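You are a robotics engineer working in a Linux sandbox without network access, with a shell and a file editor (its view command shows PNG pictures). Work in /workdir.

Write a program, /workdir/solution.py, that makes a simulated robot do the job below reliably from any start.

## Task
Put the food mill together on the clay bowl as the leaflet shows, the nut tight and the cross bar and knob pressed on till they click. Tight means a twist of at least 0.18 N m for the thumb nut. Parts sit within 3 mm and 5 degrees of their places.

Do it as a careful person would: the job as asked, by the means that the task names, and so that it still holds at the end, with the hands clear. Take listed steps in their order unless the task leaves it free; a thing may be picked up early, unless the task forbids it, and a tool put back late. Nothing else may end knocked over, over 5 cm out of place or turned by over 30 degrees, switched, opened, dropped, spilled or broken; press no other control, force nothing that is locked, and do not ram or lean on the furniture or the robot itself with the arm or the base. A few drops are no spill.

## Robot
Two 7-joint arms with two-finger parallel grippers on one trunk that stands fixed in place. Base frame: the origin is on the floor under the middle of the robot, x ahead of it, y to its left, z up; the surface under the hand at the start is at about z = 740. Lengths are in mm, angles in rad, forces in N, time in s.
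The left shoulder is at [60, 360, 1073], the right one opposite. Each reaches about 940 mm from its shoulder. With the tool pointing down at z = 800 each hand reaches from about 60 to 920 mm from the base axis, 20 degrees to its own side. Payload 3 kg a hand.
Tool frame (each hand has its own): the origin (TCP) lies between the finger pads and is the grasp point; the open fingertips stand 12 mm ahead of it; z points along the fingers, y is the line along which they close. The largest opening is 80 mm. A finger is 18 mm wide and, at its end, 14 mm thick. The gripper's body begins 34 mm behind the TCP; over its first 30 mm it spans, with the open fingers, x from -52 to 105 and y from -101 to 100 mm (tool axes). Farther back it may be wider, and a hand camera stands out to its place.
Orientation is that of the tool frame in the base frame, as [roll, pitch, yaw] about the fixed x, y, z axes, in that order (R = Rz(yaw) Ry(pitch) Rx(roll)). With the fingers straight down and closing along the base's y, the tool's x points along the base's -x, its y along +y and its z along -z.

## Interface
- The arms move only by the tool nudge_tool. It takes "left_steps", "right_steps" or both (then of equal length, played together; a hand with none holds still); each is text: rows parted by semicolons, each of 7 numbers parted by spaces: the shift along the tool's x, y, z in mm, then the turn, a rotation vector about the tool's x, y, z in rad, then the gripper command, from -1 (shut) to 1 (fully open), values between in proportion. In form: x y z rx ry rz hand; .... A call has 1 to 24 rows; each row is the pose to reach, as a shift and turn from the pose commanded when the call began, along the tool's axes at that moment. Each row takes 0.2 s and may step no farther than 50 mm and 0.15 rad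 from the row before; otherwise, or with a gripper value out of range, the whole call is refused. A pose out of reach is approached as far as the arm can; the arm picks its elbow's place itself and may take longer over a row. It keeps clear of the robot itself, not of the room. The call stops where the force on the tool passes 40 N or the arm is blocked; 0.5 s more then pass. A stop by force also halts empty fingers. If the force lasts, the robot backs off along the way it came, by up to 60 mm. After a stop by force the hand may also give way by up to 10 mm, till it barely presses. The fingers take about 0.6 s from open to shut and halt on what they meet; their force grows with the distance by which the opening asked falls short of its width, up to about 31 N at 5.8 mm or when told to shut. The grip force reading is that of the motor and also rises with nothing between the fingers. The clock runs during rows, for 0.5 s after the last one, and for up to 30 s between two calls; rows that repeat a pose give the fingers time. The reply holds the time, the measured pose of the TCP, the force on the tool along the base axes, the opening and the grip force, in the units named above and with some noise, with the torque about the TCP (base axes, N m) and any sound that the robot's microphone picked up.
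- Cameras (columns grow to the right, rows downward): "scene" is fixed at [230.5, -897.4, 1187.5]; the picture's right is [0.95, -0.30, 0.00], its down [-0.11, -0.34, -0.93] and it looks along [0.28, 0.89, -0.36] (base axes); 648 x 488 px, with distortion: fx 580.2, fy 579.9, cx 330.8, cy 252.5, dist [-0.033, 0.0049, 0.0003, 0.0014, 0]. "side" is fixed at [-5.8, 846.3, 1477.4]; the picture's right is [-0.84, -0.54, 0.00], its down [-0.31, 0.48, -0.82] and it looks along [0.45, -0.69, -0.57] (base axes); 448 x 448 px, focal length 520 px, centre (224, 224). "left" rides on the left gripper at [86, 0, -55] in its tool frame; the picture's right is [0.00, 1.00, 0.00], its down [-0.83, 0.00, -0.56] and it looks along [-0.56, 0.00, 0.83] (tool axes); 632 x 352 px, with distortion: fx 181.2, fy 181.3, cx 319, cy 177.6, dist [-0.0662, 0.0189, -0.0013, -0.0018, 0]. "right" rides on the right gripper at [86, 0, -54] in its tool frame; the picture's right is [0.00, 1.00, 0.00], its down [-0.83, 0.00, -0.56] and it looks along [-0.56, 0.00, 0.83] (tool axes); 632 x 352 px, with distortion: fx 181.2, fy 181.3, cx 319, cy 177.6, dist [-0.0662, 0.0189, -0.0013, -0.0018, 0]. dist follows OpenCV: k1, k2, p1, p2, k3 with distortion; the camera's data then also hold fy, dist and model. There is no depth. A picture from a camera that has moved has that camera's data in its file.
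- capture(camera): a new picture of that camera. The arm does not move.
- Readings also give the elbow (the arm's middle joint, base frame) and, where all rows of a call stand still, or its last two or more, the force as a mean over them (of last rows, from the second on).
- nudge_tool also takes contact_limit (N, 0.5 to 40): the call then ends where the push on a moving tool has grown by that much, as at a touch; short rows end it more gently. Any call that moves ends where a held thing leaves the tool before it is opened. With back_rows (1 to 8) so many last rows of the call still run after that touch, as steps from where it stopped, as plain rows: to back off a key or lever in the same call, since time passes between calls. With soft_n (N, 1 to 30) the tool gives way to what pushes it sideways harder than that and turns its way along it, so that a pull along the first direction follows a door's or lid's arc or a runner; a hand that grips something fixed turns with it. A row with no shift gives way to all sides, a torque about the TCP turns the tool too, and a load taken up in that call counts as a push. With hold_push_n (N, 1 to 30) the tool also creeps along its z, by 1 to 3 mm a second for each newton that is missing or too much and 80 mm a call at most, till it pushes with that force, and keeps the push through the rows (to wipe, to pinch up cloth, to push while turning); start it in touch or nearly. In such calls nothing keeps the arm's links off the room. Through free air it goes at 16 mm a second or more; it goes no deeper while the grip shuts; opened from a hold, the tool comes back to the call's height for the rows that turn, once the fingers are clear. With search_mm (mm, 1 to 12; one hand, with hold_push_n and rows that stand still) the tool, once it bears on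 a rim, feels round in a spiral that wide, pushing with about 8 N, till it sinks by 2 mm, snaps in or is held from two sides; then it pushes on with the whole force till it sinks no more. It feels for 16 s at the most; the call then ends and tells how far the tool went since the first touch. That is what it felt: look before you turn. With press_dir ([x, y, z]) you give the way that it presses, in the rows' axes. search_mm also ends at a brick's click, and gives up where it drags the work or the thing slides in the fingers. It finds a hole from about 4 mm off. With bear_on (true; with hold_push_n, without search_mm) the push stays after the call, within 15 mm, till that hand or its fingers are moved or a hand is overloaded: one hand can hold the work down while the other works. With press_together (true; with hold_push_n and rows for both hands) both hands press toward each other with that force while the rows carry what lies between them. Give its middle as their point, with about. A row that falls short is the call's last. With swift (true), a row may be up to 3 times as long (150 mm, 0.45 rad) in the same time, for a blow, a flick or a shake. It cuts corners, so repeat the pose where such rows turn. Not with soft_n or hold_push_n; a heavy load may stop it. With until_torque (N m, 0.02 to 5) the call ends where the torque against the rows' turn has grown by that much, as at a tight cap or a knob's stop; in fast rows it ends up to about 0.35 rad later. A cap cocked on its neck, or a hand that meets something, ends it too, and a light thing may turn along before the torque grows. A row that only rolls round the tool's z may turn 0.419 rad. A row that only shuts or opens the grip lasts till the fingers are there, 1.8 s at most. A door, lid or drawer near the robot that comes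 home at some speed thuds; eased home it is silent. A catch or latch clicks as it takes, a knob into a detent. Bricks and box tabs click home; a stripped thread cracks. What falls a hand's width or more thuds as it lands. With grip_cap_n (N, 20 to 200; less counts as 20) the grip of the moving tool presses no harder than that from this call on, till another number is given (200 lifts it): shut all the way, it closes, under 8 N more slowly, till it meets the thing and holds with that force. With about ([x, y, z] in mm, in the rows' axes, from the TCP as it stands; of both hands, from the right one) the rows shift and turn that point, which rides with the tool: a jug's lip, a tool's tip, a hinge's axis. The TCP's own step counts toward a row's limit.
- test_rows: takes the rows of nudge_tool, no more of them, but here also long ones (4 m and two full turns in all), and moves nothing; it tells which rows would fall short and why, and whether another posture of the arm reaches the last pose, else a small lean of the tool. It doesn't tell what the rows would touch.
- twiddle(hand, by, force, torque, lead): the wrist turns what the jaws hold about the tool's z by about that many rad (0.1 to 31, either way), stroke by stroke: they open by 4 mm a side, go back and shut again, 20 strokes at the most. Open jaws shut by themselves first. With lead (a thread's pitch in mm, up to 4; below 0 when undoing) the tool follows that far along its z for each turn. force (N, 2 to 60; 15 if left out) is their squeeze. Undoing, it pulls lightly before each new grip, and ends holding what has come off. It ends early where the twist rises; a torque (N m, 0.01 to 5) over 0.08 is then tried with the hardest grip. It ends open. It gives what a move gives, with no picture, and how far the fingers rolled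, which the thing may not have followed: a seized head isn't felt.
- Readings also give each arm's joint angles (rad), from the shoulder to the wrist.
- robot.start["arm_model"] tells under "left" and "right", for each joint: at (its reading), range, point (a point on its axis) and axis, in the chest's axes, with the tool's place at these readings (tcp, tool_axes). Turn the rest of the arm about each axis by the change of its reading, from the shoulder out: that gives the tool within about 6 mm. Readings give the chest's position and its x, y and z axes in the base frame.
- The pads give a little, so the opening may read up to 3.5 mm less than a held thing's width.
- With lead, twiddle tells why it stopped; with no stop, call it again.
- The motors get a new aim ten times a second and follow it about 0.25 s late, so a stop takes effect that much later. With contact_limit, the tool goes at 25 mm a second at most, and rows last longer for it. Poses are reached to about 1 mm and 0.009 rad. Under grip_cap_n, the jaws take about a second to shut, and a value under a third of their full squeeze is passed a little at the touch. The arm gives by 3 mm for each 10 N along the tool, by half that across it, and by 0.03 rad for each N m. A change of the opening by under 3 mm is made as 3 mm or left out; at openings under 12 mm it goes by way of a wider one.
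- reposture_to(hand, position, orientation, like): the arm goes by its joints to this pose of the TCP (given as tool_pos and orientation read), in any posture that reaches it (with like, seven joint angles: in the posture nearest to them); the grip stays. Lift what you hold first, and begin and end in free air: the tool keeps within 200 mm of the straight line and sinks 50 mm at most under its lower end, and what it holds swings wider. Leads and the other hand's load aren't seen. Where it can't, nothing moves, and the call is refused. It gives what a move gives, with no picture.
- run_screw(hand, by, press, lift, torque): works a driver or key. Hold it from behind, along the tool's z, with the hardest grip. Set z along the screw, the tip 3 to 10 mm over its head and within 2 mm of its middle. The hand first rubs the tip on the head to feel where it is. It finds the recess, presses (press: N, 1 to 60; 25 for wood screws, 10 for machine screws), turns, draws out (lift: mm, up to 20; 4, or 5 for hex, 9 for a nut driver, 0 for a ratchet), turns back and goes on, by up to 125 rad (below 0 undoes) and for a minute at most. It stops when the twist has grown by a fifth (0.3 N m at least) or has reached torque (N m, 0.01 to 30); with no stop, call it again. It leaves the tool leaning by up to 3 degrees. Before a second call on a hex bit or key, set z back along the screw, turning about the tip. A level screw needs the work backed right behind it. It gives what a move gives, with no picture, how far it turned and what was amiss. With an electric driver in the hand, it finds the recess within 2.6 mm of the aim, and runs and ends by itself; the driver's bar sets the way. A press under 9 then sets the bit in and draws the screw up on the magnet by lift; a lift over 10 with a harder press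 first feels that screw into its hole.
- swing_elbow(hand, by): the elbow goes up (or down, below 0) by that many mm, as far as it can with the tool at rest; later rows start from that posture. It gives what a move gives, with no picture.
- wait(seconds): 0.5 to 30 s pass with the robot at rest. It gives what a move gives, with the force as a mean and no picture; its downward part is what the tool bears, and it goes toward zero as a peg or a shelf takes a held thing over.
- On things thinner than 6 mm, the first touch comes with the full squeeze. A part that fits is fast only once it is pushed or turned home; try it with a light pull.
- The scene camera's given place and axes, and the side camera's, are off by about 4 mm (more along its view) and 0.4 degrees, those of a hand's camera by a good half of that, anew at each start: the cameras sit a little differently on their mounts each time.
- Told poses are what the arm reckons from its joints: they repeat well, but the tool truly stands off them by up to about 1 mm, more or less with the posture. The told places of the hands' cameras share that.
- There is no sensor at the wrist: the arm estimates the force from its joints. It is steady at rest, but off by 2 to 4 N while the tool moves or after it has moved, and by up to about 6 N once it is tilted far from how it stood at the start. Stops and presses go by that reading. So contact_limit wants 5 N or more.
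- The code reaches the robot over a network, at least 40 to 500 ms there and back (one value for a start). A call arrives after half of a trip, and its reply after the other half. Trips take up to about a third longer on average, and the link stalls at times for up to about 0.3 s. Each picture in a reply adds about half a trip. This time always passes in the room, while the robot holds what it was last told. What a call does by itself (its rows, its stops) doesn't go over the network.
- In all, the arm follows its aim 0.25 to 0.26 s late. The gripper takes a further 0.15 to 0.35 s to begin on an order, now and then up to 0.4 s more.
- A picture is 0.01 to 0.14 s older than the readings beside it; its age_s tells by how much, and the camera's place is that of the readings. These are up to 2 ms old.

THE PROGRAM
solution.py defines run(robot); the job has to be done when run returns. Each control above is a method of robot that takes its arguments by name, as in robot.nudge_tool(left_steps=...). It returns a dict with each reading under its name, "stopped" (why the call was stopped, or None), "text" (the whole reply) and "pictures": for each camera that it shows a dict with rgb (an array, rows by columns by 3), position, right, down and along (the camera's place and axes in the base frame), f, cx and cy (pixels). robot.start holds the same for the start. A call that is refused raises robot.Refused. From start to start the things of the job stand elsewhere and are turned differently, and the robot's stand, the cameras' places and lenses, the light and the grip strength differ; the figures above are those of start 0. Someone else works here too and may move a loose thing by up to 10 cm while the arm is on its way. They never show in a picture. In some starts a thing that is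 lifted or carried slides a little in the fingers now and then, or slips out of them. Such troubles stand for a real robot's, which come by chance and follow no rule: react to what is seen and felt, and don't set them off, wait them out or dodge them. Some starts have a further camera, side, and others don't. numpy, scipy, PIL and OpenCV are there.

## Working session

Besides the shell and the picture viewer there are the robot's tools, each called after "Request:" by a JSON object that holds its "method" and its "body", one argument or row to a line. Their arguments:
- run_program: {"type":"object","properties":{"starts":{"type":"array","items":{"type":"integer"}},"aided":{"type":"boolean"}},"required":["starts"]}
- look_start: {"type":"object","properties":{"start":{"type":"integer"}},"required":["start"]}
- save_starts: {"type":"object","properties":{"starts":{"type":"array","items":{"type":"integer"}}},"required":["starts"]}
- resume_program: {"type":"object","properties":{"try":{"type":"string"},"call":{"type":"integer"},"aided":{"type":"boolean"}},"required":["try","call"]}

Start 0 reads:
time_s: 0.0
left_tool_pos: [514.9, 137.7, 1113.1]
left_orientation: [-3.142, 0.0, -3.14]
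left_force: [0.0, 0.0, 0.0]
left_ft_torque: [0.0, 0.0, 0.0]
left_finger_gap: 80.0
left_grasp_force: 0.0
left_joint angles: [0.36, -0.154, 0.089, 2.135, 0.016, 1.161, 0.443]
left_elbow: [88.0, 342.0, 1397.9]
right_tool_pos: [562.9, -327.9, 1113.2]
right_orientation: [3.141, -0.002, -3.139]
right_force: [0.0, 0.0, 0.0]
right_ft_torque: [0.0, 0.0, 0.0]
right_finger_gap: 80.0
right_grasp_force: 0.0
right_joint angles: [-0.003, -0.161, 0.065, 2.142, 0.012, 1.161, 0.054]
right_elbow: [91.0, -355.0, 1397.9]
chest position: [-0.1, 0.0, 1072.9]
chest axes: [[1.0, 0.0, 0.0], [0.0, 1.0, 0.0], [0.0, 0.0, 1.0]]
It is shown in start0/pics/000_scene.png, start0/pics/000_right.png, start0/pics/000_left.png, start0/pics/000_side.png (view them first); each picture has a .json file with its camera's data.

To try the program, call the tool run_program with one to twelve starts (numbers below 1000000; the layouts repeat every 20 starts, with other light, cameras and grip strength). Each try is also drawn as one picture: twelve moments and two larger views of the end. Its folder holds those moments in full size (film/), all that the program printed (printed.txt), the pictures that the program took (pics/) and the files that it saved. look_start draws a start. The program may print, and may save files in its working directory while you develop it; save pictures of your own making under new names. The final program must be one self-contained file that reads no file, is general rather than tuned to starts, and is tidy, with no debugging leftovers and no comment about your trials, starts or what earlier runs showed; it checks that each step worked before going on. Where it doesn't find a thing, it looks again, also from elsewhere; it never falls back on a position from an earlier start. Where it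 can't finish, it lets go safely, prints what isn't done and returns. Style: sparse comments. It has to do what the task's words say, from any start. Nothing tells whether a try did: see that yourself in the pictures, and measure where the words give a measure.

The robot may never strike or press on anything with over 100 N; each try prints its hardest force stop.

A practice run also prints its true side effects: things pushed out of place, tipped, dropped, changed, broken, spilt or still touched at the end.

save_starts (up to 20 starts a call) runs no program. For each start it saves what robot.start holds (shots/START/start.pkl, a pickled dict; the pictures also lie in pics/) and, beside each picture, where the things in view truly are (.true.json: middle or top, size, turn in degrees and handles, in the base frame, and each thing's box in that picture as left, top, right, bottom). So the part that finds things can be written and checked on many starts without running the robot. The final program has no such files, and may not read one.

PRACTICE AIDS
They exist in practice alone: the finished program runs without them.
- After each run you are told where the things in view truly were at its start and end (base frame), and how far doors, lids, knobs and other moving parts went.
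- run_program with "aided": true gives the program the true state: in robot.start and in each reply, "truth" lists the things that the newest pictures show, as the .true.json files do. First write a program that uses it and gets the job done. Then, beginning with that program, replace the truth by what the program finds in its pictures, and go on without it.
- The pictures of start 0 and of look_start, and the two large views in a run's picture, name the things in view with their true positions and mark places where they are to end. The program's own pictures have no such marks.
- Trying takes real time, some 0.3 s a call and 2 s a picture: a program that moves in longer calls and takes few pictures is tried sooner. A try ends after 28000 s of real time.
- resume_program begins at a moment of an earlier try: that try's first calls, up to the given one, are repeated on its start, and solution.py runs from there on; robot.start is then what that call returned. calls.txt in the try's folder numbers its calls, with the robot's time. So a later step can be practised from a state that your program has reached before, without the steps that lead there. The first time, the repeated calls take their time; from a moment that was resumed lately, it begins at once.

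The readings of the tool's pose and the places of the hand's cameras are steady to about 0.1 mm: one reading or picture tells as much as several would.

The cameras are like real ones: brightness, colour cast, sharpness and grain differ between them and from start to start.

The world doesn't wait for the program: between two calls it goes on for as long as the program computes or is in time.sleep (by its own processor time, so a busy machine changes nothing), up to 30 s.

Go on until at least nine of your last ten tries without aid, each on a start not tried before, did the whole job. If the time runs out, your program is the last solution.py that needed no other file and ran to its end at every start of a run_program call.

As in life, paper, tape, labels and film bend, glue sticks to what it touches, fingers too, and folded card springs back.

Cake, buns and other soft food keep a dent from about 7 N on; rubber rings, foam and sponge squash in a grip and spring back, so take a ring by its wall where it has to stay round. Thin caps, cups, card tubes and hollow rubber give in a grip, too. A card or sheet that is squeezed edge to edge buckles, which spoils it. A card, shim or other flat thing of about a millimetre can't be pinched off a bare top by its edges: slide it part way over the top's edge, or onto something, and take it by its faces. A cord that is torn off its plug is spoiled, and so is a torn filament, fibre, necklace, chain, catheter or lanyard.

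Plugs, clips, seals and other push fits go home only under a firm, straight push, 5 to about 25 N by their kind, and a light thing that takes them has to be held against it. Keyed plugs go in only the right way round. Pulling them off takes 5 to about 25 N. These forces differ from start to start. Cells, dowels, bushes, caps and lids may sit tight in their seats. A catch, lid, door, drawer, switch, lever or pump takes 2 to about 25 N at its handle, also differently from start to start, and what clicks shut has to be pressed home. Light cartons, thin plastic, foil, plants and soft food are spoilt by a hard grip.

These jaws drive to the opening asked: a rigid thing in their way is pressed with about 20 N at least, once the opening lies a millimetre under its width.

```bash
cd /workdir && ls -laR . | head -50 && cat start0/pics/*.json | head -150
```

```text
.:
total 16
drwxr-xr-x  4 agent agent 4096 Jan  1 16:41 .
drwxr-xr-x 22 root  root  4096 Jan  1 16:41 ..
drwxr-xr-x  2 agent agent 4096 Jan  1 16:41 pics
drwxr-xr-x  3 agent agent 4096 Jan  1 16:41 start0

./pics:
total 8
drwxr-xr-x 2 agent agent 4096 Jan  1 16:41 .
drwxr-xr-x 4 agent agent 4096 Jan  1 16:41 ..

./start0:
total 12
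drwxr-xr-x 3 agent agent 4096 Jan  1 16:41 .
drwxr-xr-x 4 agent agent 4096 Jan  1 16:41 ..
drwxr-xr-x 2 agent agent 4096 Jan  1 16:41 pics

./start0/pics:
total 1316
drwxr-xr-x 2 agent agent   4096 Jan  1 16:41 .
drwxr-xr-x 3 agent agent   4096 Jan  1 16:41 ..
-rw-r--r-- 1 agent agent    271 Jan  1  1970 000_left.json
-rw-r--r-- 1 agent agent 343736 Jan  1  1970 000_left.png
-rw-r--r-- 1 agent agent    271 Jan  1  1970 000_right.json
-rw-r--r-- 1 agent agent 300105 Jan  1  1970 000_right.png
-rw-r--r-- 1 agent agent    273 Jan  1  1970 000_scene.json
-rw-r--r-- 1 agent agent 405937 Jan  1  1970 000_scene.png
-rw-r--r-- 1 agent agent    195 Jan  1  1970 000_side.json
-rw-r--r-- 1 agent agent 264727 Jan  1  1970 000_side.png
{"position": [429.7, 138.4, 1167.1], "right": [-0.0002, 1.0, 0.0003], "down": [0.8274, -0.0, 0.5616], "along": [0.5616, 0.0003, -0.8274], "f": 181.2, "cx": 319.0, "cy": 177.6, "fy": 181.3, "dist": [-0.0662, 0.0189, -0.0013, -0.0018, 0], "model": "radial", "age_s": 0.075}{"position": [477.9, -327.1, 1167.7], "right": [-0.0005, 1.0, 0.0006], "down": [0.8275, 0.0, 0.5614], "along": [0.5614, 0.0008, -0.8275], "f": 181.2, "cx": 319.0, "cy": 177.6, "fy": 181.3, "dist": [-0.0662, 0.0189, -0.0013, -0.0018, 0], "model": "radial", "age_s": 0.083}{"position": [230.5, -897.4, 1187.5], "right": [0.9544, -0.2987, 0.0], "down": [-0.1067, -0.3409, -0.934], "along": [0.2789, 0.8914, -0.3572], "f": 580.2, "cx": 330.8, "cy": 252.5, "fy": 579.9, "dist": [-0.033, 0.0049, 0.0003, 0.0014, 0], "model": "radial", "age_s": 0.095}{"position": [-5.8, 846.3, 1477.4], "right": [-0.8404, -0.542, 0.0], "down": [-0.3088, 0.4788, -0.8218], "along": [0.4454, -0.6906, -0.5698], "f": 519.6, "cx": 224.0, "cy": 224.0, "age_s": 0.098}
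```

View /workdir/start0/pics/000_scene.png

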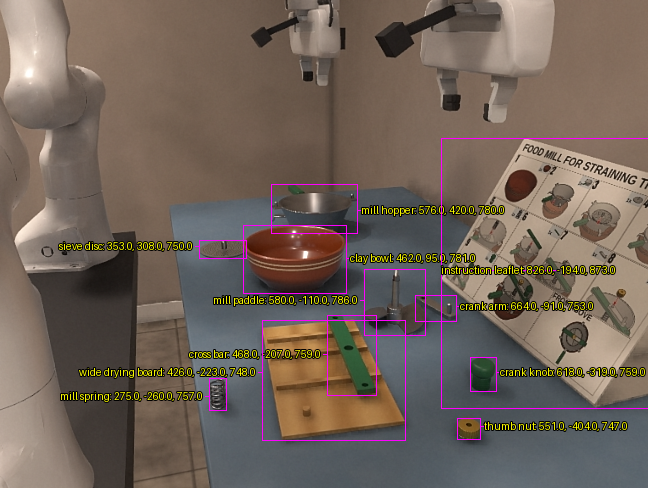

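View /workdir/start0/pics/000_right.png

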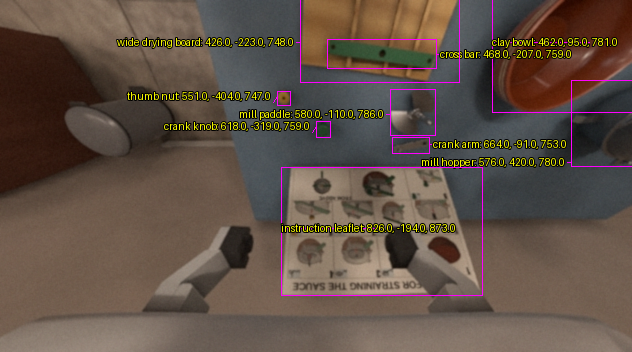

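View /workdir/start0/pics/000_left.png

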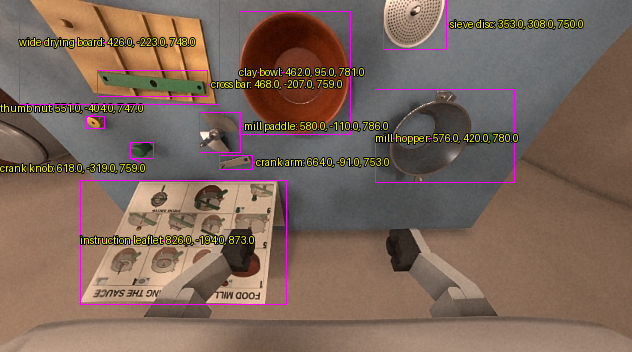

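View /workdir/start0/pics/000_side.png

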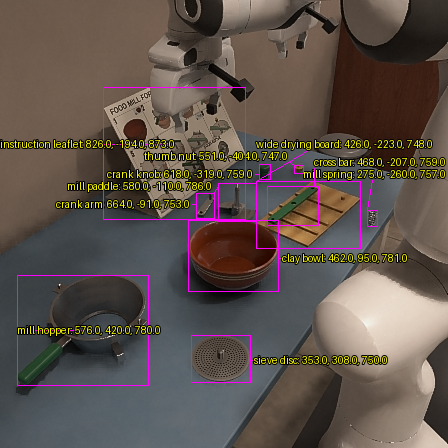

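Request:
{"method": "save_starts", "body": {
  "starts": [0,1,2,3,4,5,6,7,8,9,10,11,12,13,14,15,16,17,18,19]
}}

```text
shots/0: start.pkl, pics/000_scene.true.json, pics/000_right.true.json, pics/000_left.true.json, pics/000_side.true.json
shots/1: start.pkl, pics/000_scene.true.json, pics/000_right.true.json, pics/000_left.true.json, pics/000_side.true.json
shots/2: start.pkl, pics/000_scene.true.json, pics/000_right.true.json, pics/000_left.true.json, pics/000_side.true.json
shots/3: start.pkl, pics/000_scene.true.json, pics/000_right.true.json, pics/000_left.true.json, pics/000_side.true.json
shots/4: start.pkl, pics/000_scene.true.json, pics/000_right.true.json, pics/000_left.true.json, pics/000_side.true.json
shots/5: start.pkl, pics/000_scene.true.json, pics/000_right.true.json, pics/000_left.true.json, pics/000_side.true.json
shots/6: start.pkl, pics/000_scene.true.json, pics/000_right.true.json, pics/000_left.true.json, pics/000_side.true.json
shots/7: start.pkl, pics/000_scene.true.json, pics/000_right.true.json, pics/000_left.true.json, pics/000_side.true.json
shots/8: start.pkl, pics/000_scene.true.json, pics/000_right.true.json, pics/000_left.true.json, pics/000_side.true.json
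shots/9: start.pkl, pics/000_scene.true.json, pics/000_right.true.json, pics/000_left.true.json, pics/000_side.true.json
shots/10: start.pkl, pics/000_scene.true.json, pics/000_right.true.json, pics/000_left.true.json, pics/000_side.true.json
shots/11: start.pkl, pics/000_scene.true.json, pics/000_right.true.json, pics/000_left.true.json, pics/000_side.true.json
shots/12: start.pkl, pics/000_scene.true.json, pics/000_right.true.json, pics/000_left.true.json, pics/000_side.true.json
shots/13: start.pkl, pics/000_scene.true.json, pics/000_right.true.json, pics/000_left.true.json, pics/000_side.true.json
shots/14: start.pkl, pics/000_scene.true.json, pics/000_right.true.json, pics/000_left.true.json, pics/000_side.true.json
shots/15: start.pkl, pics/000_scene.true.json, pics/000_right.true.json, pics/000_left.true.json, pics/000_side.true.json
shots/16: start.pkl, pics/000_scene.true.json, pics/000_right.true.json, pics/000_left.true.json, pics/000_side.true.json
shots/17: start.pkl, pics/000_scene.true.json, pics/000_right.true.json, pics/000_left.true.json, pics/000_side.true.json
shots/18: start.pkl, pics/000_scene.true.json, pics/000_right.true.json, pics/000_left.true.json, pics/000_side.true.json
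shots/19: start.pkl, pics/000_scene.true.json, pics/000_right.true.json, pics/000_left.true.json, pics/000_side.true.json
```

```bash
cd /workdir && nproc && free -g && python3 -c "import numpy, scipy, cv2, PIL; print(numpy.__version__, scipy.__version__, cv2.__version__, PIL.__version__)"; python3 --version; pip list 2>/dev/null; which gcc g++
```

```text
2
               total        used        free      shared  buff/cache   available
Mem:               3           0           3           0           0           3
Swap:              0           0           0
2.3.5 1.16.1 4.12.0 12.3.0
Python 3.13.15which: no gcc in (/usr/local/sbin:/usr/local/bin:/usr/sbin:/usr/bin:/sbin:/bin)
which: no g++ in (/usr/local/sbin:/usr/local/bin:/usr/sbin:/usr/bin:/sbin:/bin)
```

```bash
cd /workdir && ls shots/0 shots/0/pics && cat shots/0/pics/000_scene.true.json && python3 -c "
import pickle
d=pickle.load(open('shots/0/start.pkl','rb'))
for k,v in d.items():
    if k=='pictures':
        for c,p in v.items(): print(c,{a:(b if a!='rgb' else b.shape) for a,b in p.items()})
    else: print(k,repr(v))
"
```

```text
shots/0:
pics
start.pkl

shots/0/pics:
000_left.json
000_left.png
000_left.true.json
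000_right.json
000_right.png
000_right.true.json
000_scene.json
000_scene.png
000_scene.true.json
000_side.json
000_side.png
000_side.true.json
{"time_s": 0.0, "things": [{"name": "clay bowl", "centre": [462.0, 95.0, 781.0], "size": [190.0, 190.0, 81.0], "yaw": -90.0, "tilt": 0, "foot_top_z": [740.0, 821.0], "box": [243, 225, 346, 293]}, {"name": "mill hopper", "centre": [576.0, 420.0, 780.0], "size": [208.0, 295.0, 81.0], "yaw": -176.0, "tilt": 0, "foot_top_z": [740.0, 821.0], "box": [271, 184, 357, 233]}, {"name": "sieve disc", "centre": [353.0, 308.0, 750.0], "size": [108.0, 108.0, 21.0], "yaw": -17.0, "tilt": 0, "foot_top_z": [740.0, 761.0], "box": [199, 240, 246, 258]}, {"name": "mill paddle", "centre": [580.0, -110.0, 786.0], "size": [100.0, 100.0, 92.0], "yaw": -90.0, "tilt": 0, "foot_top_z": [740.0, 832.0], "box": [364, 269, 425, 335]}, {"name": "mill spring", "centre": [275.0, -260.0, 757.0], "size": [20.0, 19.0, 35.0], "yaw": 86.0, "tilt": 0, "foot_top_z": [740.0, 775.0], "box": [209, 378, 226, 410]}, {"name": "crank arm", "centre": [664.0, -91.0, 753.0], "size": [90.0, 21.0, 26.0], "yaw": -77.0, "tilt": 0, "foot_top_z": [740.0, 766.0], "box": [415, 295, 456, 321]}, {"name": "cross bar", "centre": [468.0, -207.0, 759.0], "size": [208.0, 24.0, 8.0], "yaw": -96.0, "tilt": 0, "foot_top_z": [755.0, 763.0], "box": [327, 315, 376, 395]}, {"name": "thumb nut", "centre": [551.0, -404.0, 747.0], "size": [26.0, 26.0, 15.0], "yaw": 120.0, "tilt": 0, "foot_top_z": [740.0, 755.0], "box": [457, 418, 480, 439]}, {"name": "crank knob", "centre": [618.0, -319.0, 759.0], "size": [32.0, 32.0, 38.0], "yaw": -21.0, "tilt": 0, "foot_top_z": [740.0, 778.0], "box": [470, 357, 496, 391]}, {"name": "wide drying board", "centre": [426.0, -223.0, 748.0], "size": [270.0, 150.0, 17.0], "yaw":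 -96.0, "tilt": 0, "foot_top_z": [740.0, 757.0], "box": [262, 320, 405, 440]}, {"name": "instruction leaflet", "centre": [826.0, -194.0, 873.0], "size": [420.0, 193.0, 265.0], "yaw": -90.0, "tilt": 0, "foot_top_z": [740.0, 1005.0], "box": [441, 138, 672, 408]}]}stopped None
text 'time_s: 0.0\nleft_tool_pos: [514.9, 137.7, 1113.1]\nleft_orientation: [-3.142, 0.0, -3.14]\nleft_force: [0.0, 0.0, 0.0]\nleft_ft_torque: [0.0, 0.0, 0.0]\nleft_finger_gap: 80.0\nleft_grasp_force: 0.0\nleft_joint angles: [0.36, -0.154, 0.089, 2.135, 0.016, 1.161, 0.443]\nleft_elbow: [88.0, 342.0, 1397.9]\nright_tool_pos: [562.9, -327.9, 1113.2]\nright_orientation: [3.141, -0.002, -3.139]\nright_force: [0.0, 0.0, 0.0]\nright_ft_torque: [0.0, 0.0, 0.0]\nright_finger_gap: 80.0\nright_grasp_force: 0.0\nright_joint angles: [-0.003, -0.161, 0.065, 2.142, 0.012, 1.161, 0.054]\nright_elbow: [91.0, -355.0, 1397.9]\nchest position: [-0.1, 0.0, 1072.9]\nchest axes: [[1.0, 0.0, 0.0], [0.0, 1.0, 0.0], [0.0, 0.0, 1.0]]'
time_s 0.0
left_tool_pos [514.9, 137.7, 1113.1]
left_orientation [-3.142, 0.0, -3.14]
left_force [0.0, 0.0, 0.0]
left_ft_torque [0.0, 0.0, 0.0]
left_finger_gap 80.0
left_grasp_force 0.0
left_joint angles [0.36, -0.154, 0.089, 2.135, 0.016, 1.161, 0.443]
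left_elbow [88.0, 342.0, 1397.9]
right_tool_pos [562.9, -327.9, 1113.2]
right_orientation [3.141, -0.002, -3.139]
right_force [0.0, 0.0, 0.0]
right_ft_torque [0.0, 0.0, 0.0]
right_finger_gap 80.0
right_grasp_force 0.0
right_joint angles [-0.003, -0.161, 0.065, 2.142, 0.012, 1.161, 0.054]
right_elbow [91.0, -355.0, 1397.9]
chest position [-0.1, 0.0, 1072.9]
chest axes [[1.0, 0.0, 0.0], [0.0, 1.0, 0.0], [0.0, 0.0, 1.0]]
scene {'position': array([ 230.5, -897.4, 1187.5]), 'right': array([ 0.9544, -0.2987,  0.    ]), 'down': array([-0.1067, -0.3409, -0.934 ]), 'along': array([ 0.2789,  0.8914, -0.3572]), 'f': 580.2, 'cx': 330.8, 'cy': 252.5, 'fy': 579.9, 'dist': array([-0.033 ,  0.0049,  0.0003,  0.0014,  0.    ]), 'model': 'radial', 'age_s': 0.095, 'rgb': (488, 648, 3)}
right {'position': array([ 477.9, -327.1, 1167.7]), 'right': array([-5.e-04,  1.e+00,  6.e-04]), 'down': array([0.8275, 0.    , 0.5614]), 'along': array([ 5.614e-01,  8.000e-04, -8.275e-01]), 'f': 181.2, 'cx': 319.0, 'cy': 177.6, 'fy': 181.3, 'dist': array([-0.0662,  0.0189, -0.0013, -0.0018,  0.    ]), 'model': 'radial', 'age_s': 0.083, 'rgb': (352, 632, 3)}
left {'position': array([ 429.7,  138.4, 1167.1]), 'right': array([-2.e-04,  1.e+00,  3.e-04]), 'down': array([ 0.8274, -0.    ,  0.5616]), 'along': array([ 5.616e-01,  3.000e-04, -8.274e-01]), 'f': 181.2, 'cx': 319.0, 'cy': 177.6, 'fy': 181.3, 'dist': array([-0.0662,  0.0189, -0.0013, -0.0018,  0.    ]), 'model': 'radial', 'age_s': 0.075, 'rgb': (352, 632, 3)}
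side {'position': array([  -5.8,  846.3, 1477.4]), 'right': array([-0.8404, -0.542 ,  0.    ]), 'down': array([-0.3088,  0.4788, -0.8218]), 'along': array([ 0.4454, -0.6906, -0.5698]), 'f': 519.6, 'cx': 224.0, 'cy': 224.0, 'age_s': 0.098, 'rgb': (448, 448, 3)}
arm_model {'left': {'at': [0.36024, -0.15359, 0.08954, 2.13506, 0.01536, 1.15995, 0.44349], 'range': [[-2.86234, 2.86234], [-1.72788, 1.72788], [-2.86234, 2.86234], [0.10472, 3.03687], [-2.86234, 2.86234], [-0.57596, 3.12414], [-3.64774, 2.07694]], 'point': [[60.0, 360.0, 0.0], [60.0, 360.0, 0.0], [14.8, 377.0, 312.3], [88.1, 341.5, 324.9], [435.5, 175.5, 246.9], [435.5, 175.5, 246.9], [514.9, 137.8, 139.9]], 'axis': [[0.0, 0.0, -1.0], [0.3525, 0.9358, 0.0], [0.1432, -0.0539, -0.9882], [0.4338, 0.9009, 0.0137], [-0.8282, 0.3927, 0.3998], [0.4282, 0.9037, -0.0005], [0.0007, 0.0002, 1.0]], 'slides': [False, False, False, False, False, False, False], 'tcp': [514.8, 137.8, 39.9], 'tool_axes': [[-1.0, -0.0009, 0.0007], [-0.0009, 1.0, -0.0002], [-0.0007, -0.0002, -1.0]]}, 'right': {'at': [-0.00332, -0.15987, 0.06388, 2.14152, 0.01134, 1.16064, 0.05428], 'range': [[-2.86234, 2.86234], [-1.72788, 1.72788], [-2.86234, 2.86234], [0.10472, 3.03687], [-2.86234, 2.86234], [-0.57596, 3.12414], [-3.64774, 2.07694]], 'point': [[60.0, -360.0, 0.0], [60.0, -360.0, 0.0], [9.7, -359.8, 312.0], [91.0, -354.8, 325.1], [475.3, -332.6, 247.3], [475.3, -332.6, 247.3], [563.1, -327.7, 140.2]], 'axis': [[0.0, 0.0, 1.0], [0.0033, 1.0, 0.0], [-0.1593, 0.0005, 0.9872], [-0.0598, 0.9982, -0.0102], [0.9153, 0.0508, -0.3996], [-0.0553, 0.9985, 0.0003], [-0.0009, 0.0002, -1.0]], 'slides': [False, False, False, False, False, False, False], 'tcp': [563.0, -327.7, 40.2], 'tool_axes': [[-1.0, -0.001, 0.0009], [-0.001, 1.0, 0.0002], [-0.0009, 0.0002, -1.0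]]}}
```

```bash
cd /workdir && python3 -c "
import json,pickle,glob
for s in range(20):
    d=pickle.load(open(f'shots/{s}/start.pkl','rb'))
    T={}
    for f in glob.glob(f'shots/{s}/pics/*.true.json'):
        for t in json.load(open(f))['things']: T[t['name']]=t
    print('---',s,d['left_tool_pos'],d['right_tool_pos'],d['chest position'],list(d['pictures']), d['pictures']['scene']['position'], d['pictures']['scene']['f'],d['pictures']['left']['f'],d['pictures']['left']['rgb'].shape)
    for n,t in T.items(): print('   ',n,[int(x) for x in t['centre']],[int(x) for x in t['size']],t['yaw'],t['tilt'],t['foot_top_z'], {k:v for k,v in t.items() if k not in ('name','centre','size','yaw','tilt','foot_top_z','box')} or '')
"
```

```text
--- 0 [514.9, 137.7, 1113.1] [562.9, -327.9, 1113.2] [-0.1, 0.0, 1072.9] ['scene', 'right', 'left', 'side'] [ 230.5 -897.4 1187.5] 580.2 181.2 (352, 632, 3)
    clay bowl [462, 95, 781] [190, 190, 81] -90.0 0 [740.0, 821.0] 
    mill hopper [576, 420, 780] [208, 295, 81] -176.0 0 [740.0, 821.0] 
    sieve disc [353, 308, 750] [108, 108, 21] -17.0 0 [740.0, 761.0] 
    mill paddle [580, -110, 786] [100, 100, 92] -90.0 0 [740.0, 832.0] 
    mill spring [275, -260, 757] [20, 19, 35] 86.0 0 [740.0, 775.0] 
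    crank arm [664, -91, 753] [90, 21, 26] -77.0 0 [740.0, 766.0] 
    cross bar [468, -207, 759] [208, 24, 8] -96.0 0 [755.0, 763.0] 
    thumb nut [551, -404, 747] [26, 26, 15] 120.0 0 [740.0, 755.0] 
    crank knob [618, -319, 759] [32, 32, 38] -21.0 0 [740.0, 778.0] 
    wide drying board [426, -223, 748] [270, 150, 17] -96.0 0 [740.0, 757.0] 
    instruction leaflet [826, -194, 873] [420, 193, 265] -90.0 0 [740.0, 1005.0] 
--- 1 [435.7, 364.5, 1014.5] [640.6, -142.3, 1014.2] [-0.0, 0.0, 1073.0] ['scene', 'right', 'left', 'side'] [  211.1 -1074.3  1472.5] 646.9 181.2 (352, 632, 3)
    clay bowl [524, 185, 781] [190, 190, 81] -94.0 0 [740.0, 821.0] 
    mill hopper [593, 486, 780] [208, 295, 81] -148.0 0 [740.0, 821.0] 
    sieve disc [330, 330, 750] [108, 108, 21] -91.0 0 [740.0, 761.0] 
    mill paddle [551, -16, 786] [100, 100, 92] 107.0 0 [740.0, 832.0] 
    mill spring [335, 148, 757] [20, 19, 35] -89.0 0 [740.0, 775.0] 
    crank arm [301, 210, 753] [90, 21, 26] -26.0 0 [740.0, 766.0] 
    cross bar [415, -85, 759] [208, 24, 8] -97.0 0 [755.0, 763.0] 
    thumb nut [638, -147, 747] [26, 26, 15] 99.0 0 [740.0, 755.0] 
    crank knob [550, -222, 759] [32, 32, 38] 24.0 0 [740.0, 778.0] 
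    instruction leaflet [820, -144, 873] [420, 193, 265] -89.0 0 [740.0, 1005.0] 
    wide drying board [373, -100, 748] [270, 150, 17] -97.0 0 [740.0, 757.0] 
--- 2 [482.3, 51.4, 1036.3] [479.7, -452.3, 1109.9] [-0.1, 0.0, 1073.1] ['scene', 'right', 'left', 'side'] [ 171.6 -841.6 1297.9] 493.1 181.2 (352, 632, 3)
    clay bowl [533, 32, 781] [190, 190, 81] -88.0 0 [740.0, 821.0] 
    mill hopper [698, 328, 780] [208, 295, 81] -163.0 0 [740.0, 821.0] 
    sieve disc [342, 299, 750] [108, 108, 21] 175.0 0 [740.0, 761.0] 
    mill paddle [348, 7, 786] [100, 100, 92] 25.0 0 [740.0, 832.0] 
    mill spring [420, -395, 757] [20, 19, 35] -95.0 0 [740.0, 775.0] 
    crank arm [676, -19, 753] [90, 21, 26] 95.0 0 [740.0, 766.0] 
    cross bar [437, -202, 759] [208, 24, 8] -88.0 0 [755.0, 763.0] 
    thumb nut [537, -308, 747] [26, 26, 15] 138.0 0 [740.0, 755.0] 
    crank knob [326, -454, 759] [32, 32, 38] -103.0 0 [740.0, 778.0] 
    instruction leaflet [747, -328, 873] [420, 193, 265] -100.0 0 [740.0, 1005.0] 
    wide drying board [398, -223, 748] [270, 150, 17] -88.0 0 [740.0, 757.0] 
--- 3 [550.8, 186.8, 1083.4] [660.2, -216.8, 1064.9] [-0.1, -0.1, 1073.1] ['scene', 'right', 'left', 'side'] [ 136.1  947.9 1326. ] 532.2 181.2 (352, 632, 3)
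    clay bowl [700, 130, 781] [190, 190, 81] -90.0 0 [740.0, 821.0] 
    mill hopper [940, 394, 780] [208, 295, 81] -7.0 0 [740.0, 821.0] 
    sieve disc [655, 341, 750] [108, 108, 21] -85.0 0 [740.0, 761.0] 
    mill paddle [752, -49, 786] [100, 100, 92] -170.0 0 [740.0, 832.0] 
    mill spring [462, -268, 757] [20, 19, 35] 15.0 0 [740.0, 775.0] 
    crank arm [526, 209, 753] [90, 21, 26] 11.0 0 [740.0, 766.0] 
    cross bar [615, -158, 759] [208, 24, 8] -89.0 0 [755.0, 763.0] 
    thumb nut [850, -220, 747] [26, 26, 15] 159.0 0 [740.0, 755.0] 
    crank knob [695, -212, 759] [32, 32, 38] 27.0 0 [740.0, 778.0] 
    wide drying board [576, -179, 748] [270, 150, 17] -89.0 0 [740.0, 757.0] 
    instruction leaflet [997, -119, 873] [420, 193, 265] -93.0 0 [740.0, 1005.0] 
--- 4 [525.7, 250.6, 1061.8] [657.3, -191.8, 1026.2] [0.0, -0.0, 1073.0] ['scene', 'right', 'left', 'side'] [  90.8 -794.  1311.4] 539.9 181.2 (352, 632, 3)
    clay bowl [690, 176, 781] [190, 190, 81] -177.0 0 [740.0, 821.0] 
    mill hopper [731, 446, 780] [208, 295, 81] -72.0 0 [740.0, 821.0] 
    sieve disc [497, 131, 750] [108, 108, 21] -60.0 0 [740.0, 761.0] 
    mill paddle [659, -417, 786] [100, 100, 92] -152.0 0 [740.0, 832.0] 
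    mill spring [403, -75, 750] [20, 19, 35] 103.0 90 [736.0, 764.0] 
    crank arm [628, -311, 753] [90, 21, 26] 171.0 0 [740.0, 766.0] 
    cross bar [546, -107, 759] [208, 24, 8] -84.0 0 [755.0, 763.0] 
    thumb nut [727, -76, 747] [26, 26, 15] -8.0 0 [740.0, 755.0] 
    crank knob [660, -183, 759] [32, 32, 38] -136.0 0 [740.0, 778.0] 
    instruction leaflet [875, -150, 873] [420, 193, 265] -90.0 0 [740.0, 1005.0] 
    wide drying board [509, -132, 748] [270, 150, 17] -84.0 0 [740.0, 757.0] 
--- 5 [627.5, 182.7, 1042.8] [482.0, -290.6, 1019.6] [-0.2, 0.1, 1072.9] ['scene', 'right', 'left', 'side'] [-125.9 1287.5 1324.5] 646.9 181.2 (352, 632, 3)
    clay bowl [573, 91, 781] [190, 190, 81] 92.0 0 [740.0, 821.0] 
    mill hopper [558, 423, 780] [208, 295, 81] -145.0 0 [740.0, 821.0] 
    sieve disc [378, 150, 750] [108, 108, 21] -117.0 0 [740.0, 761.0] 
    mill paddle [617, -77, 786] [100, 100, 92] -91.0 0 [740.0, 832.0] 
    mill spring [510, -40, 757] [20, 19, 35] -77.0 0 [740.0, 775.0] 
    crank arm [349, -151, 768] [90, 21, 26] 105.0 0 [755.0, 781.0] 
    cross bar [439, -196, 759] [208, 24, 8] -83.0 0 [755.0, 763.0] 
    thumb nut [530, -274, 747] [26, 26, 15] 55.0 0 [740.0, 755.0] 
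    crank knob [591, -372, 759] [32, 32, 38] 178.0 0 [740.0, 778.0] 
    wide drying board [402, -221, 748] [270, 150, 17] -83.0 0 [740.0, 757.0] 
    instruction leaflet [801, -224, 873] [420, 193, 265] -94.0 0 [740.0, 1005.0] 
--- 6 [479.0, 77.7, 1062.9] [551.7, -420.7, 1085.3] [0.0, -0.2, 1073.0] ['scene', 'right', 'left', 'side'] [ 255.4 -917.7 1272.6] 502.0 181.2 (352, 632, 3)
    clay bowl [638, 16, 781] [190, 190, 81] -89.0 0 [740.0, 821.0] 
    mill hopper [621, 342, 780] [208, 295, 81] -151.0 0 [740.0, 821.0] 
    sieve disc [466, 51, 750] [108, 108, 21] 180.0 0 [740.0, 761.0] 
    mill paddle [868, 27, 786] [100, 100, 92] 151.0 0 [740.0, 832.0] 
    mill spring [683, -313, 757] [20, 19, 35] -28.0 0 [740.0, 775.0] 
    crank arm [687, -136, 753] [90, 21, 26] -23.0 0 [740.0, 766.0] 
    cross bar [541, -214, 759] [208, 24, 8] -85.0 0 [755.0, 763.0] 
    thumb nut [797, -389, 747] [26, 26, 15] -118.0 0 [740.0, 755.0] 
    crank knob [677, -433, 759] [32, 32, 38] 36.0 0 [740.0, 778.0] 
    wide drying board [503, -238, 748] [270, 150, 17] -85.0 0 [740.0, 757.0] 
--- 7 [626.4, 171.9, 1010.6] [498.4, -289.0, 1108.1] [-0.0, 0.1, 1073.1] ['scene', 'right', 'left', 'side'] [   -6.9 -1174.5  1360.6] 646.9 181.2 (352, 632, 3)
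    clay bowl [768, 62, 781] [190, 190, 81] 75.0 0 [740.0, 821.0] 
    mill hopper [763, 316, 780] [208, 295, 81] 91.0 0 [740.0, 821.0] 
    sieve disc [518, 347, 750] [108, 108, 21] 114.0 0 [740.0, 761.0] 
    mill paddle [549, 25, 786] [100, 100, 92] -145.0 0 [740.0, 832.0] 
    mill spring [464, -88, 757] [20, 19, 35] -70.0 0 [740.0, 775.0] 
    crank arm [481, -165, 758] [90, 21, 26] 39.0 7 [740.0, 776.0] 
    cross bar [614, -241, 759] [208, 24, 8] -88.0 0 [755.0, 763.0] 
    thumb nut [795, -232, 747] [26, 26, 15] 22.0 0 [740.0, 755.0] 
    crank knob [777, -354, 759] [32, 32, 38] -71.0 0 [740.0, 778.0] 
    wide drying board [575, -262, 748] [270, 150, 17] -88.0 0 [740.0, 757.0] 
--- 8 [633.0, 162.8, 1038.1] [470.9, -326.6, 1087.5] [0.2, 0.1, 1073.0] ['scene', 'right', 'left', 'side'] [ 166.5 -888.7 1302.6] 545.8 181.2 (352, 632, 3)
    clay bowl [580, 38, 781] [190, 190, 81] -82.0 0 [740.0, 821.0] 
    mill hopper [677, 359, 780] [208, 295, 81] 159.0 0 [740.0, 821.0] 
    sieve disc [412, 270, 750] [108, 108, 21] -91.0 0 [740.0, 761.0] 
    mill paddle [621, -184, 786] [100, 100, 92] 19.0 0 [740.0, 832.0] 
    mill spring [346, -168, 757] [20, 19, 35] 44.0 0 [740.0, 775.0] 
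    crank arm [353, 109, 753] [90, 21, 26] -1.0 0 [740.0, 766.0] 
    cross bar [490, -215, 759] [208, 24, 8] -90.0 0 [755.0, 763.0] 
    thumb nut [342, -286, 747] [26, 26, 15] -114.0 0 [740.0, 755.0] 
    crank knob [570, -314, 759] [32, 32, 38] -135.0 0 [740.0, 778.0] 
    wide drying board [450, -235, 748] [270, 150, 17] -90.0 0 [740.0, 757.0] 
    instruction leaflet [817, -329, 873] [420, 193, 265] -92.0 0 [740.0, 1005.0] 
--- 9 [553.6, 311.0, 1092.5] [533.2, -209.2, 1028.1] [-0.0, 0.2, 1073.0] ['scene', 'right', 'left', 'side'] [  29.4 -878.5 1133.5] 646.9 181.2 (352, 632, 3)
    clay bowl [532, 156, 781] [190, 190, 81] -175.0 0 [740.0, 821.0] 
    mill hopper [633, 432, 780] [208, 295, 81] -175.0 0 [740.0, 821.0] 
    sieve disc [409, 408, 750] [108, 108, 21] -172.0 0 [740.0, 761.0] 
    mill paddle [615, -111, 786] [100, 100, 92] -21.0 0 [740.0, 832.0] 
    mill spring [316, -89, 757] [20, 19, 35] 19.0 0 [740.0, 775.0] 
    crank arm [413, -145, 764] [90, 21, 26] 27.0 8 [747.0, 782.0] 
    cross bar [484, -131, 759] [208, 24, 8] -91.0 0 [755.0, 763.0] 
    thumb nut [621, -250, 747] [26, 26, 15] 135.0 0 [740.0, 755.0] 
    crank knob [518, -330, 759] [32, 32, 38] -56.0 0 [740.0, 778.0] 
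    wide drying board [443, -150, 748] [270, 150, 17] -91.0 0 [740.0, 757.0] 
    instruction leaflet [852, -241, 873] [420, 193, 265] -89.0 0 [740.0, 1005.0] 
--- 10 [489.4, 292.0, 1054.1] [408.4, -43.2, 1090.0] [0.1, 0.0, 1072.9] ['scene', 'right', 'left', 'side'] [ 216.4 -731.5 1197.8] 519.4 181.2 (352, 632, 3)
    clay bowl [609, 219, 781] [190, 190, 81] 160.0 0 [740.0, 821.0] 
    mill hopper [661, 596, 780] [208, 295, 81] -129.0 0 [740.0, 821.0] 
    sieve disc [372, 322, 750] [108, 108, 21] 18.0 0 [740.0, 761.0] 
    mill paddle [642, -134, 786] [100, 100, 92] 9.0 0 [740.0, 832.0] 
    mill spring [648, 25, 757] [20, 19, 35] 26.0 0 [740.0, 775.0] 
    crank arm [399, 131, 753] [90, 21, 26] 48.0 0 [740.0, 766.0] 
    cross bar [409, -41, 759] [208, 24, 8] -88.0 0 [755.0, 763.0] 
    thumb nut [412, -261, 747] [26, 26, 15] 59.0 0 [740.0, 755.0] 
    crank knob [533, -77, 759] [32, 32, 38] 14.0 0 [740.0, 778.0] 
    wide drying board [370, -62, 748] [270, 150, 17] -88.0 0 [740.0, 757.0] 
--- 11 [476.1, 196.8, 1054.2] [488.1, -248.0, 1049.2] [0.1, 0.0, 1073.0] ['scene', 'right', 'left', 'side'] [ 322.4 -834.8 1347.1] 504.6 181.2 (352, 632, 3)
    clay bowl [509, 87, 781] [190, 190, 81] -96.0 0 [740.0, 821.0] 
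    mill hopper [672, 412, 780] [208, 295, 81] 144.0 0 [740.0, 821.0] 
    sieve disc [402, 306, 750] [108, 108, 21] 14.0 0 [740.0, 761.0] 
    mill paddle [578, -96, 786] [100, 100, 92] -96.0 0 [740.0, 832.0] 
    mill spring [456, -378, 757] [20, 19, 35] 62.0 0 [740.0, 775.0] 
    crank arm [272, -86, 753] [90, 21, 26] -87.0 0 [740.0, 766.0] 
    cross bar [437, -152, 759] [208, 24, 8] -87.0 0 [755.0, 763.0] 
    thumb nut [363, -416, 747] [26, 26, 15] -45.0 0 [740.0, 755.0] 
    crank knob [573, -192, 759] [32, 32, 38] -104.0 0 [740.0, 778.0] 
    wide drying board [398, -174, 748] [270, 150, 17] -87.0 0 [740.0, 757.0] 
    instruction leaflet [806, -145, 873] [420, 193, 265] -83.0 0 [740.0, 1005.0] 
--- 12 [548.8, 245.1, 1056.0] [547.7, -248.1, 1044.1] [0.0, 0.1, 1073.1] ['scene', 'right', 'left', 'side'] [ 348.5 -883.2 1203.9] 571.9 181.2 (352, 632, 3)
    clay bowl [550, 130, 781] [190, 190, 81] -90.0 0 [740.0, 821.0] 
    mill hopper [672, 424, 780] [208, 295, 81] -138.0 0 [740.0, 821.0] 
    sieve disc [413, 368, 750] [108, 108, 21] -81.0 0 [740.0, 761.0] 
    mill paddle [623, -77, 786] [100, 100, 92] -6.0 0 [740.0, 832.0] 
    mill spring [640, -292, 757] [20, 19, 35] 54.0 0 [740.0, 775.0] 
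    crank arm [368, -17, 760] [90, 21, 26] 44.0 0 [747.0, 773.0] 
    cross bar [478, -118, 759] [208, 24, 8] -91.0 0 [755.0, 763.0] 
    thumb nut [561, -283, 747] [26, 26, 15] 71.0 0 [740.0, 755.0] 
    crank knob [673, -192, 759] [32, 32, 38] 61.0 0 [740.0, 778.0] 
    wide drying board [438, -137, 748] [270, 150, 17] -91.0 0 [740.0, 757.0] 
    instruction leaflet [839, -238, 873] [420, 193, 265] -81.0 0 [740.0, 1005.0] 
--- 13 [497.8, 230.1, 1028.8] [508.8, -213.4, 1040.8] [-0.0, 0.0, 1073.1] ['scene', 'right', 'left', 'side'] [ 301.6 -846.1 1148.4] 533.6 181.2 (352, 632, 3)
    clay bowl [673, 138, 781] [190, 190, 81] -90.0 0 [740.0, 821.0] 
    mill hopper [738, 450, 780] [208, 295, 81] 57.0 0 [740.0, 821.0] 
    sieve disc [441, 266, 750] [108, 108, 21] 76.0 0 [740.0, 761.0] 
    mill paddle [622, -67, 786] [100, 100, 92] -87.0 0 [740.0, 832.0] 
    mill spring [724, -124, 757] [20, 19, 35] 51.0 0 [740.0, 775.0] 
    crank arm [395, -107, 768] [90, 21, 26] -67.0 0 [755.0, 781.0] 
    cross bar [474, -90, 759] [208, 24, 8] -88.0 0 [755.0, 763.0] 
    thumb nut [300, -196, 747] [26, 26, 15] -129.0 0 [740.0, 755.0] 
    crank knob [603, -191, 759] [32, 32, 38] -28.0 0 [740.0, 778.0] 
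    wide drying board [434, -112, 748] [270, 150, 17] -88.0 0 [740.0, 757.0] 
    instruction leaflet [872, -234, 873] [420, 193, 265] -88.0 0 [740.0, 1005.0] 
--- 14 [535.2, 106.7, 1051.5] [549.6, -428.0, 1102.8] [-0.1, 0.1, 1073.2] ['scene', 'right', 'left', 'side'] [ 274.4 -977.  1226.6] 530.3 181.2 (352, 632, 3)
    clay bowl [456, -5, 781] [190, 190, 81] -178.0 0 [740.0, 821.0] 
    mill hopper [669, 332, 780] [208, 295, 81] 46.0 0 [740.0, 821.0] 
    sieve disc [379, 180, 750] [108, 108, 21] 112.0 0 [740.0, 761.0] 
    mill paddle [661, 7, 786] [100, 100, 92] -146.0 0 [740.0, 832.0] 
    mill spring [370, -154, 764] [20, 19, 35] -176.0 0 [747.0, 782.0] 
    crank arm [431, -292, 767] [90, 21, 26] -122.0 9 [747.0, 787.0] 
    cross bar [487, -243, 759] [208, 24, 8] -88.0 0 [755.0, 763.0] 
    thumb nut [647, -218, 747] [26, 26, 15] 158.0 0 [740.0, 755.0] 
    crank knob [537, -501, 759] [32, 32, 38] 25.0 0 [740.0, 778.0] 
    instruction leaflet [821, -389, 873] [420, 193, 265] -96.0 0 [740.0, 1005.0] 
    wide drying board [447, -264, 748] [270, 150, 17] -88.0 0 [740.0, 757.0] 
--- 15 [623.7, 134.8, 1059.6] [480.0, -312.4, 1046.3] [-0.0, 0.1, 1073.0] ['scene', 'right', 'left', 'side'] [  -6.  -840.9 1104.7] 646.9 181.2 (352, 632, 3)
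    clay bowl [572, 41, 781] [190, 190, 81] -95.0 0 [740.0, 821.0] 
    mill hopper [472, 355, 780] [208, 295, 81] 3.0 0 [740.0, 821.0] 
    sieve disc [389, 46, 750] [108, 108, 21] -77.0 0 [740.0, 761.0] 
    mill paddle [643, -188, 786] [100, 100, 92] 174.0 0 [740.0, 832.0] 
    mill spring [563, -118, 757] [20, 19, 35] 94.0 0 [740.0, 775.0] 
    crank arm [598, -398, 763] [90, 21, 26] -16.0 12 [740.0, 785.0] 
    cross bar [488, -223, 759] [208, 24, 8] -90.0 0 [755.0, 763.0] 
    thumb nut [634, -414, 747] [26, 26, 15] 29.0 0 [740.0, 755.0] 
    crank knob [327, -140, 759] [32, 32, 38] 137.0 0 [740.0, 778.0] 
    wide drying board [448, -242, 748] [270, 150, 17] -90.0 0 [740.0, 757.0] 
    instruction leaflet [849, -247, 873] [420, 193, 265] -89.0 0 [740.0, 1005.0] 
--- 16 [481.9, 57.9, 1014.6] [487.2, -401.5, 1059.4] [-0.1, 0.1, 1072.9] ['scene', 'right', 'left', 'side'] [ 126.1 -895.9 1345. ] 596.0 181.2 (352, 632, 3)
    clay bowl [551, 23, 781] [190, 190, 81] -175.0 0 [740.0, 821.0] 
    mill hopper [458, 345, 780] [208, 295, 81] 8.0 0 [740.0, 821.0] 
    sieve disc [352, 22, 750] [108, 108, 21] 115.0 0 [740.0, 761.0] 
    mill paddle [564, -208, 786] [100, 100, 92] 163.0 0 [740.0, 832.0] 
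    mill spring [285, -235, 757] [20, 19, 35] 119.0 0 [740.0, 775.0] 
    crank arm [487, -447, 753] [90, 21, 26] -9.0 0 [740.0, 766.0] 
    cross bar [440, -215, 759] [208, 24, 8] -90.0 0 [755.0, 763.0] 
    thumb nut [662, -326, 747] [26, 26, 15] -139.0 0 [740.0, 755.0] 
    crank knob [580, -378, 759] [32, 32, 38] -38.0 0 [740.0, 778.0] 
    wide drying board [400, -235, 748] [270, 150, 17] -90.0 0 [740.0, 757.0] 
    instruction leaflet [810, -276, 873] [420, 193, 265] -87.0 0 [740.0, 1005.0] 
--- 17 [458.9, 308.5, 1020.7] [501.5, -175.4, 1090.1] [0.1, -0.0, 1073.0] ['scene', 'right', 'left', 'side'] [ 240.1 1130.2 1213.7] 602.5 181.2 (352, 632, 3)
    clay bowl [590, 163, 781] [190, 190, 81] -91.0 0 [740.0, 821.0] 
    mill hopper [599, 508, 780] [208, 295, 81] -136.0 0 [740.0, 821.0] 
    sieve disc [487, 384, 750] [108, 108, 21] -83.0 0 [740.0, 761.0] 
    mill paddle [626, -8, 786] [100, 100, 92] -90.0 0 [740.0, 832.0] 
    mill spring [376, -90, 764] [20, 19, 35] -143.0 0 [747.0, 782.0] 
    crank arm [480, -266, 753] [90, 21, 26] -170.0 0 [740.0, 766.0] 
    cross bar [450, -87, 759] [208, 24, 8] -88.0 0 [755.0, 763.0] 
    thumb nut [688, -145, 747] [26, 26, 15] 94.0 0 [740.0, 755.0] 
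    crank knob [539, -122, 759] [32, 32, 38] 106.0 0 [740.0, 778.0] 
    wide drying board [411, -108, 748] [270, 150, 17] -88.0 0 [740.0, 757.0] 
    instruction leaflet [839, -101, 873] [420, 193, 265] -95.0 0 [740.0, 1005.0] 
--- 18 [501.0, 307.8, 1020.2] [610.5, -257.6, 1040.4] [0.0, 0.1, 1072.9] ['scene', 'right', 'left', 'side'] [ 264.8 1050.4 1315.4] 607.2 181.2 (352, 632, 3)
    clay bowl [495, 221, 781] [190, 190, 81] 13.0 0 [740.0, 821.0] 
    mill hopper [688, 567, 780] [208, 295, 81] -92.0 0 [740.0, 821.0] 
    sieve disc [694, 253, 750] [108, 108, 21] -158.0 0 [740.0, 761.0] 
    mill paddle [691, 48, 786] [100, 100, 92] -95.0 0 [740.0, 832.0] 
    mill spring [442, -85, 764] [20, 19, 35] 164.0 0 [747.0, 782.0] 
    crank arm [591, -274, 753] [90, 21, 26] -107.0 0 [740.0, 766.0] 
    cross bar [549, -45, 759] [208, 24, 8] -93.0 0 [755.0, 763.0] 
    thumb nut [695, -108, 747] [26, 26, 15] 64.0 0 [740.0, 755.0] 
    crank knob [460, -265, 759] [32, 32, 38] 105.0 0 [740.0, 778.0] 
    wide drying board [508, -63, 748] [270, 150, 17] -93.0 0 [740.0, 757.0] 
    instruction leaflet [913, -100, 873] [420, 193, 265] -93.0 0 [740.0, 1005.0] 
--- 19 [575.9, 292.7, 1087.7] [522.2, -277.9, 1025.3] [0.1, 0.1, 1072.9] ['scene', 'right', 'left', 'side'] [ 100.7 -698.7 1147.4] 513.0 181.2 (352, 632, 3)
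    clay bowl [660, 136, 781] [190, 190, 81] -91.0 0 [740.0, 821.0] 
    mill hopper [801, 395, 780] [208, 295, 81] -101.0 0 [740.0, 821.0] 
    sieve disc [536, 448, 750] [108, 108, 21] 3.0 0 [740.0, 761.0] 
    mill paddle [704, -62, 786] [100, 100, 92] 72.0 0 [740.0, 832.0] 
    mill spring [481, -259, 764] [20, 19, 35] -154.0 0 [747.0, 782.0] 
    crank arm [663, -305, 753] [90, 21, 26] 121.0 0 [740.0, 766.0] 
    cross bar [554, -99, 759] [208, 24, 8] -78.0 0 [755.0, 763.0] 
    thumb nut [739, -194, 747] [26, 26, 15] -7.0 0 [740.0, 755.0] 
    crank knob [539, -338, 759] [32, 32, 38] -124.0 0 [740.0, 778.0] 
    wide drying board [519, -126, 748] [270, 150, 17] -78.0 0 [740.0, 757.0] 
    instruction leaflet [889, -190, 873] [420, 193, 265] -91.0 0 [740.0, 1005.0] 
```

```bash
cd /workdir && mkdir -p tmp && cat > tmp/mont.py <<'E'
import pickle,cv2,numpy as np,sys
def mont(ims,cols):
    h=max(i.shape[0] for i in ims);w=max(i.shape[1] for i in ims)
    rows=(len(ims)+cols-1)//cols
    M=np.zeros((rows*h,cols*w,3),np.uint8)
    for k,i in enumerate(ims):
        M[k//cols*h:k//cols*h+i.shape[0],k%cols*w:k%cols*w+i.shape[1]]=i
    return M
if __name__=='__main__':
    for a in range(0,20,6):
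        ims=[]
        for s in range(a,min(20,a+6)):
            d=pickle.load(open(f'shots/{s}/start.pkl','rb'))
            i=d['pictures']['scene']['rgb'][...,::-1].copy()
            cv2.putText(i,str(s),(10,30),0,1,(0,255,255),2)
            ims.append(i)
        cv2.imwrite(f'tmp/m{a}.png',mont(ims,3))
E
python3 tmp/mont.py
```

```text
(no output)
```

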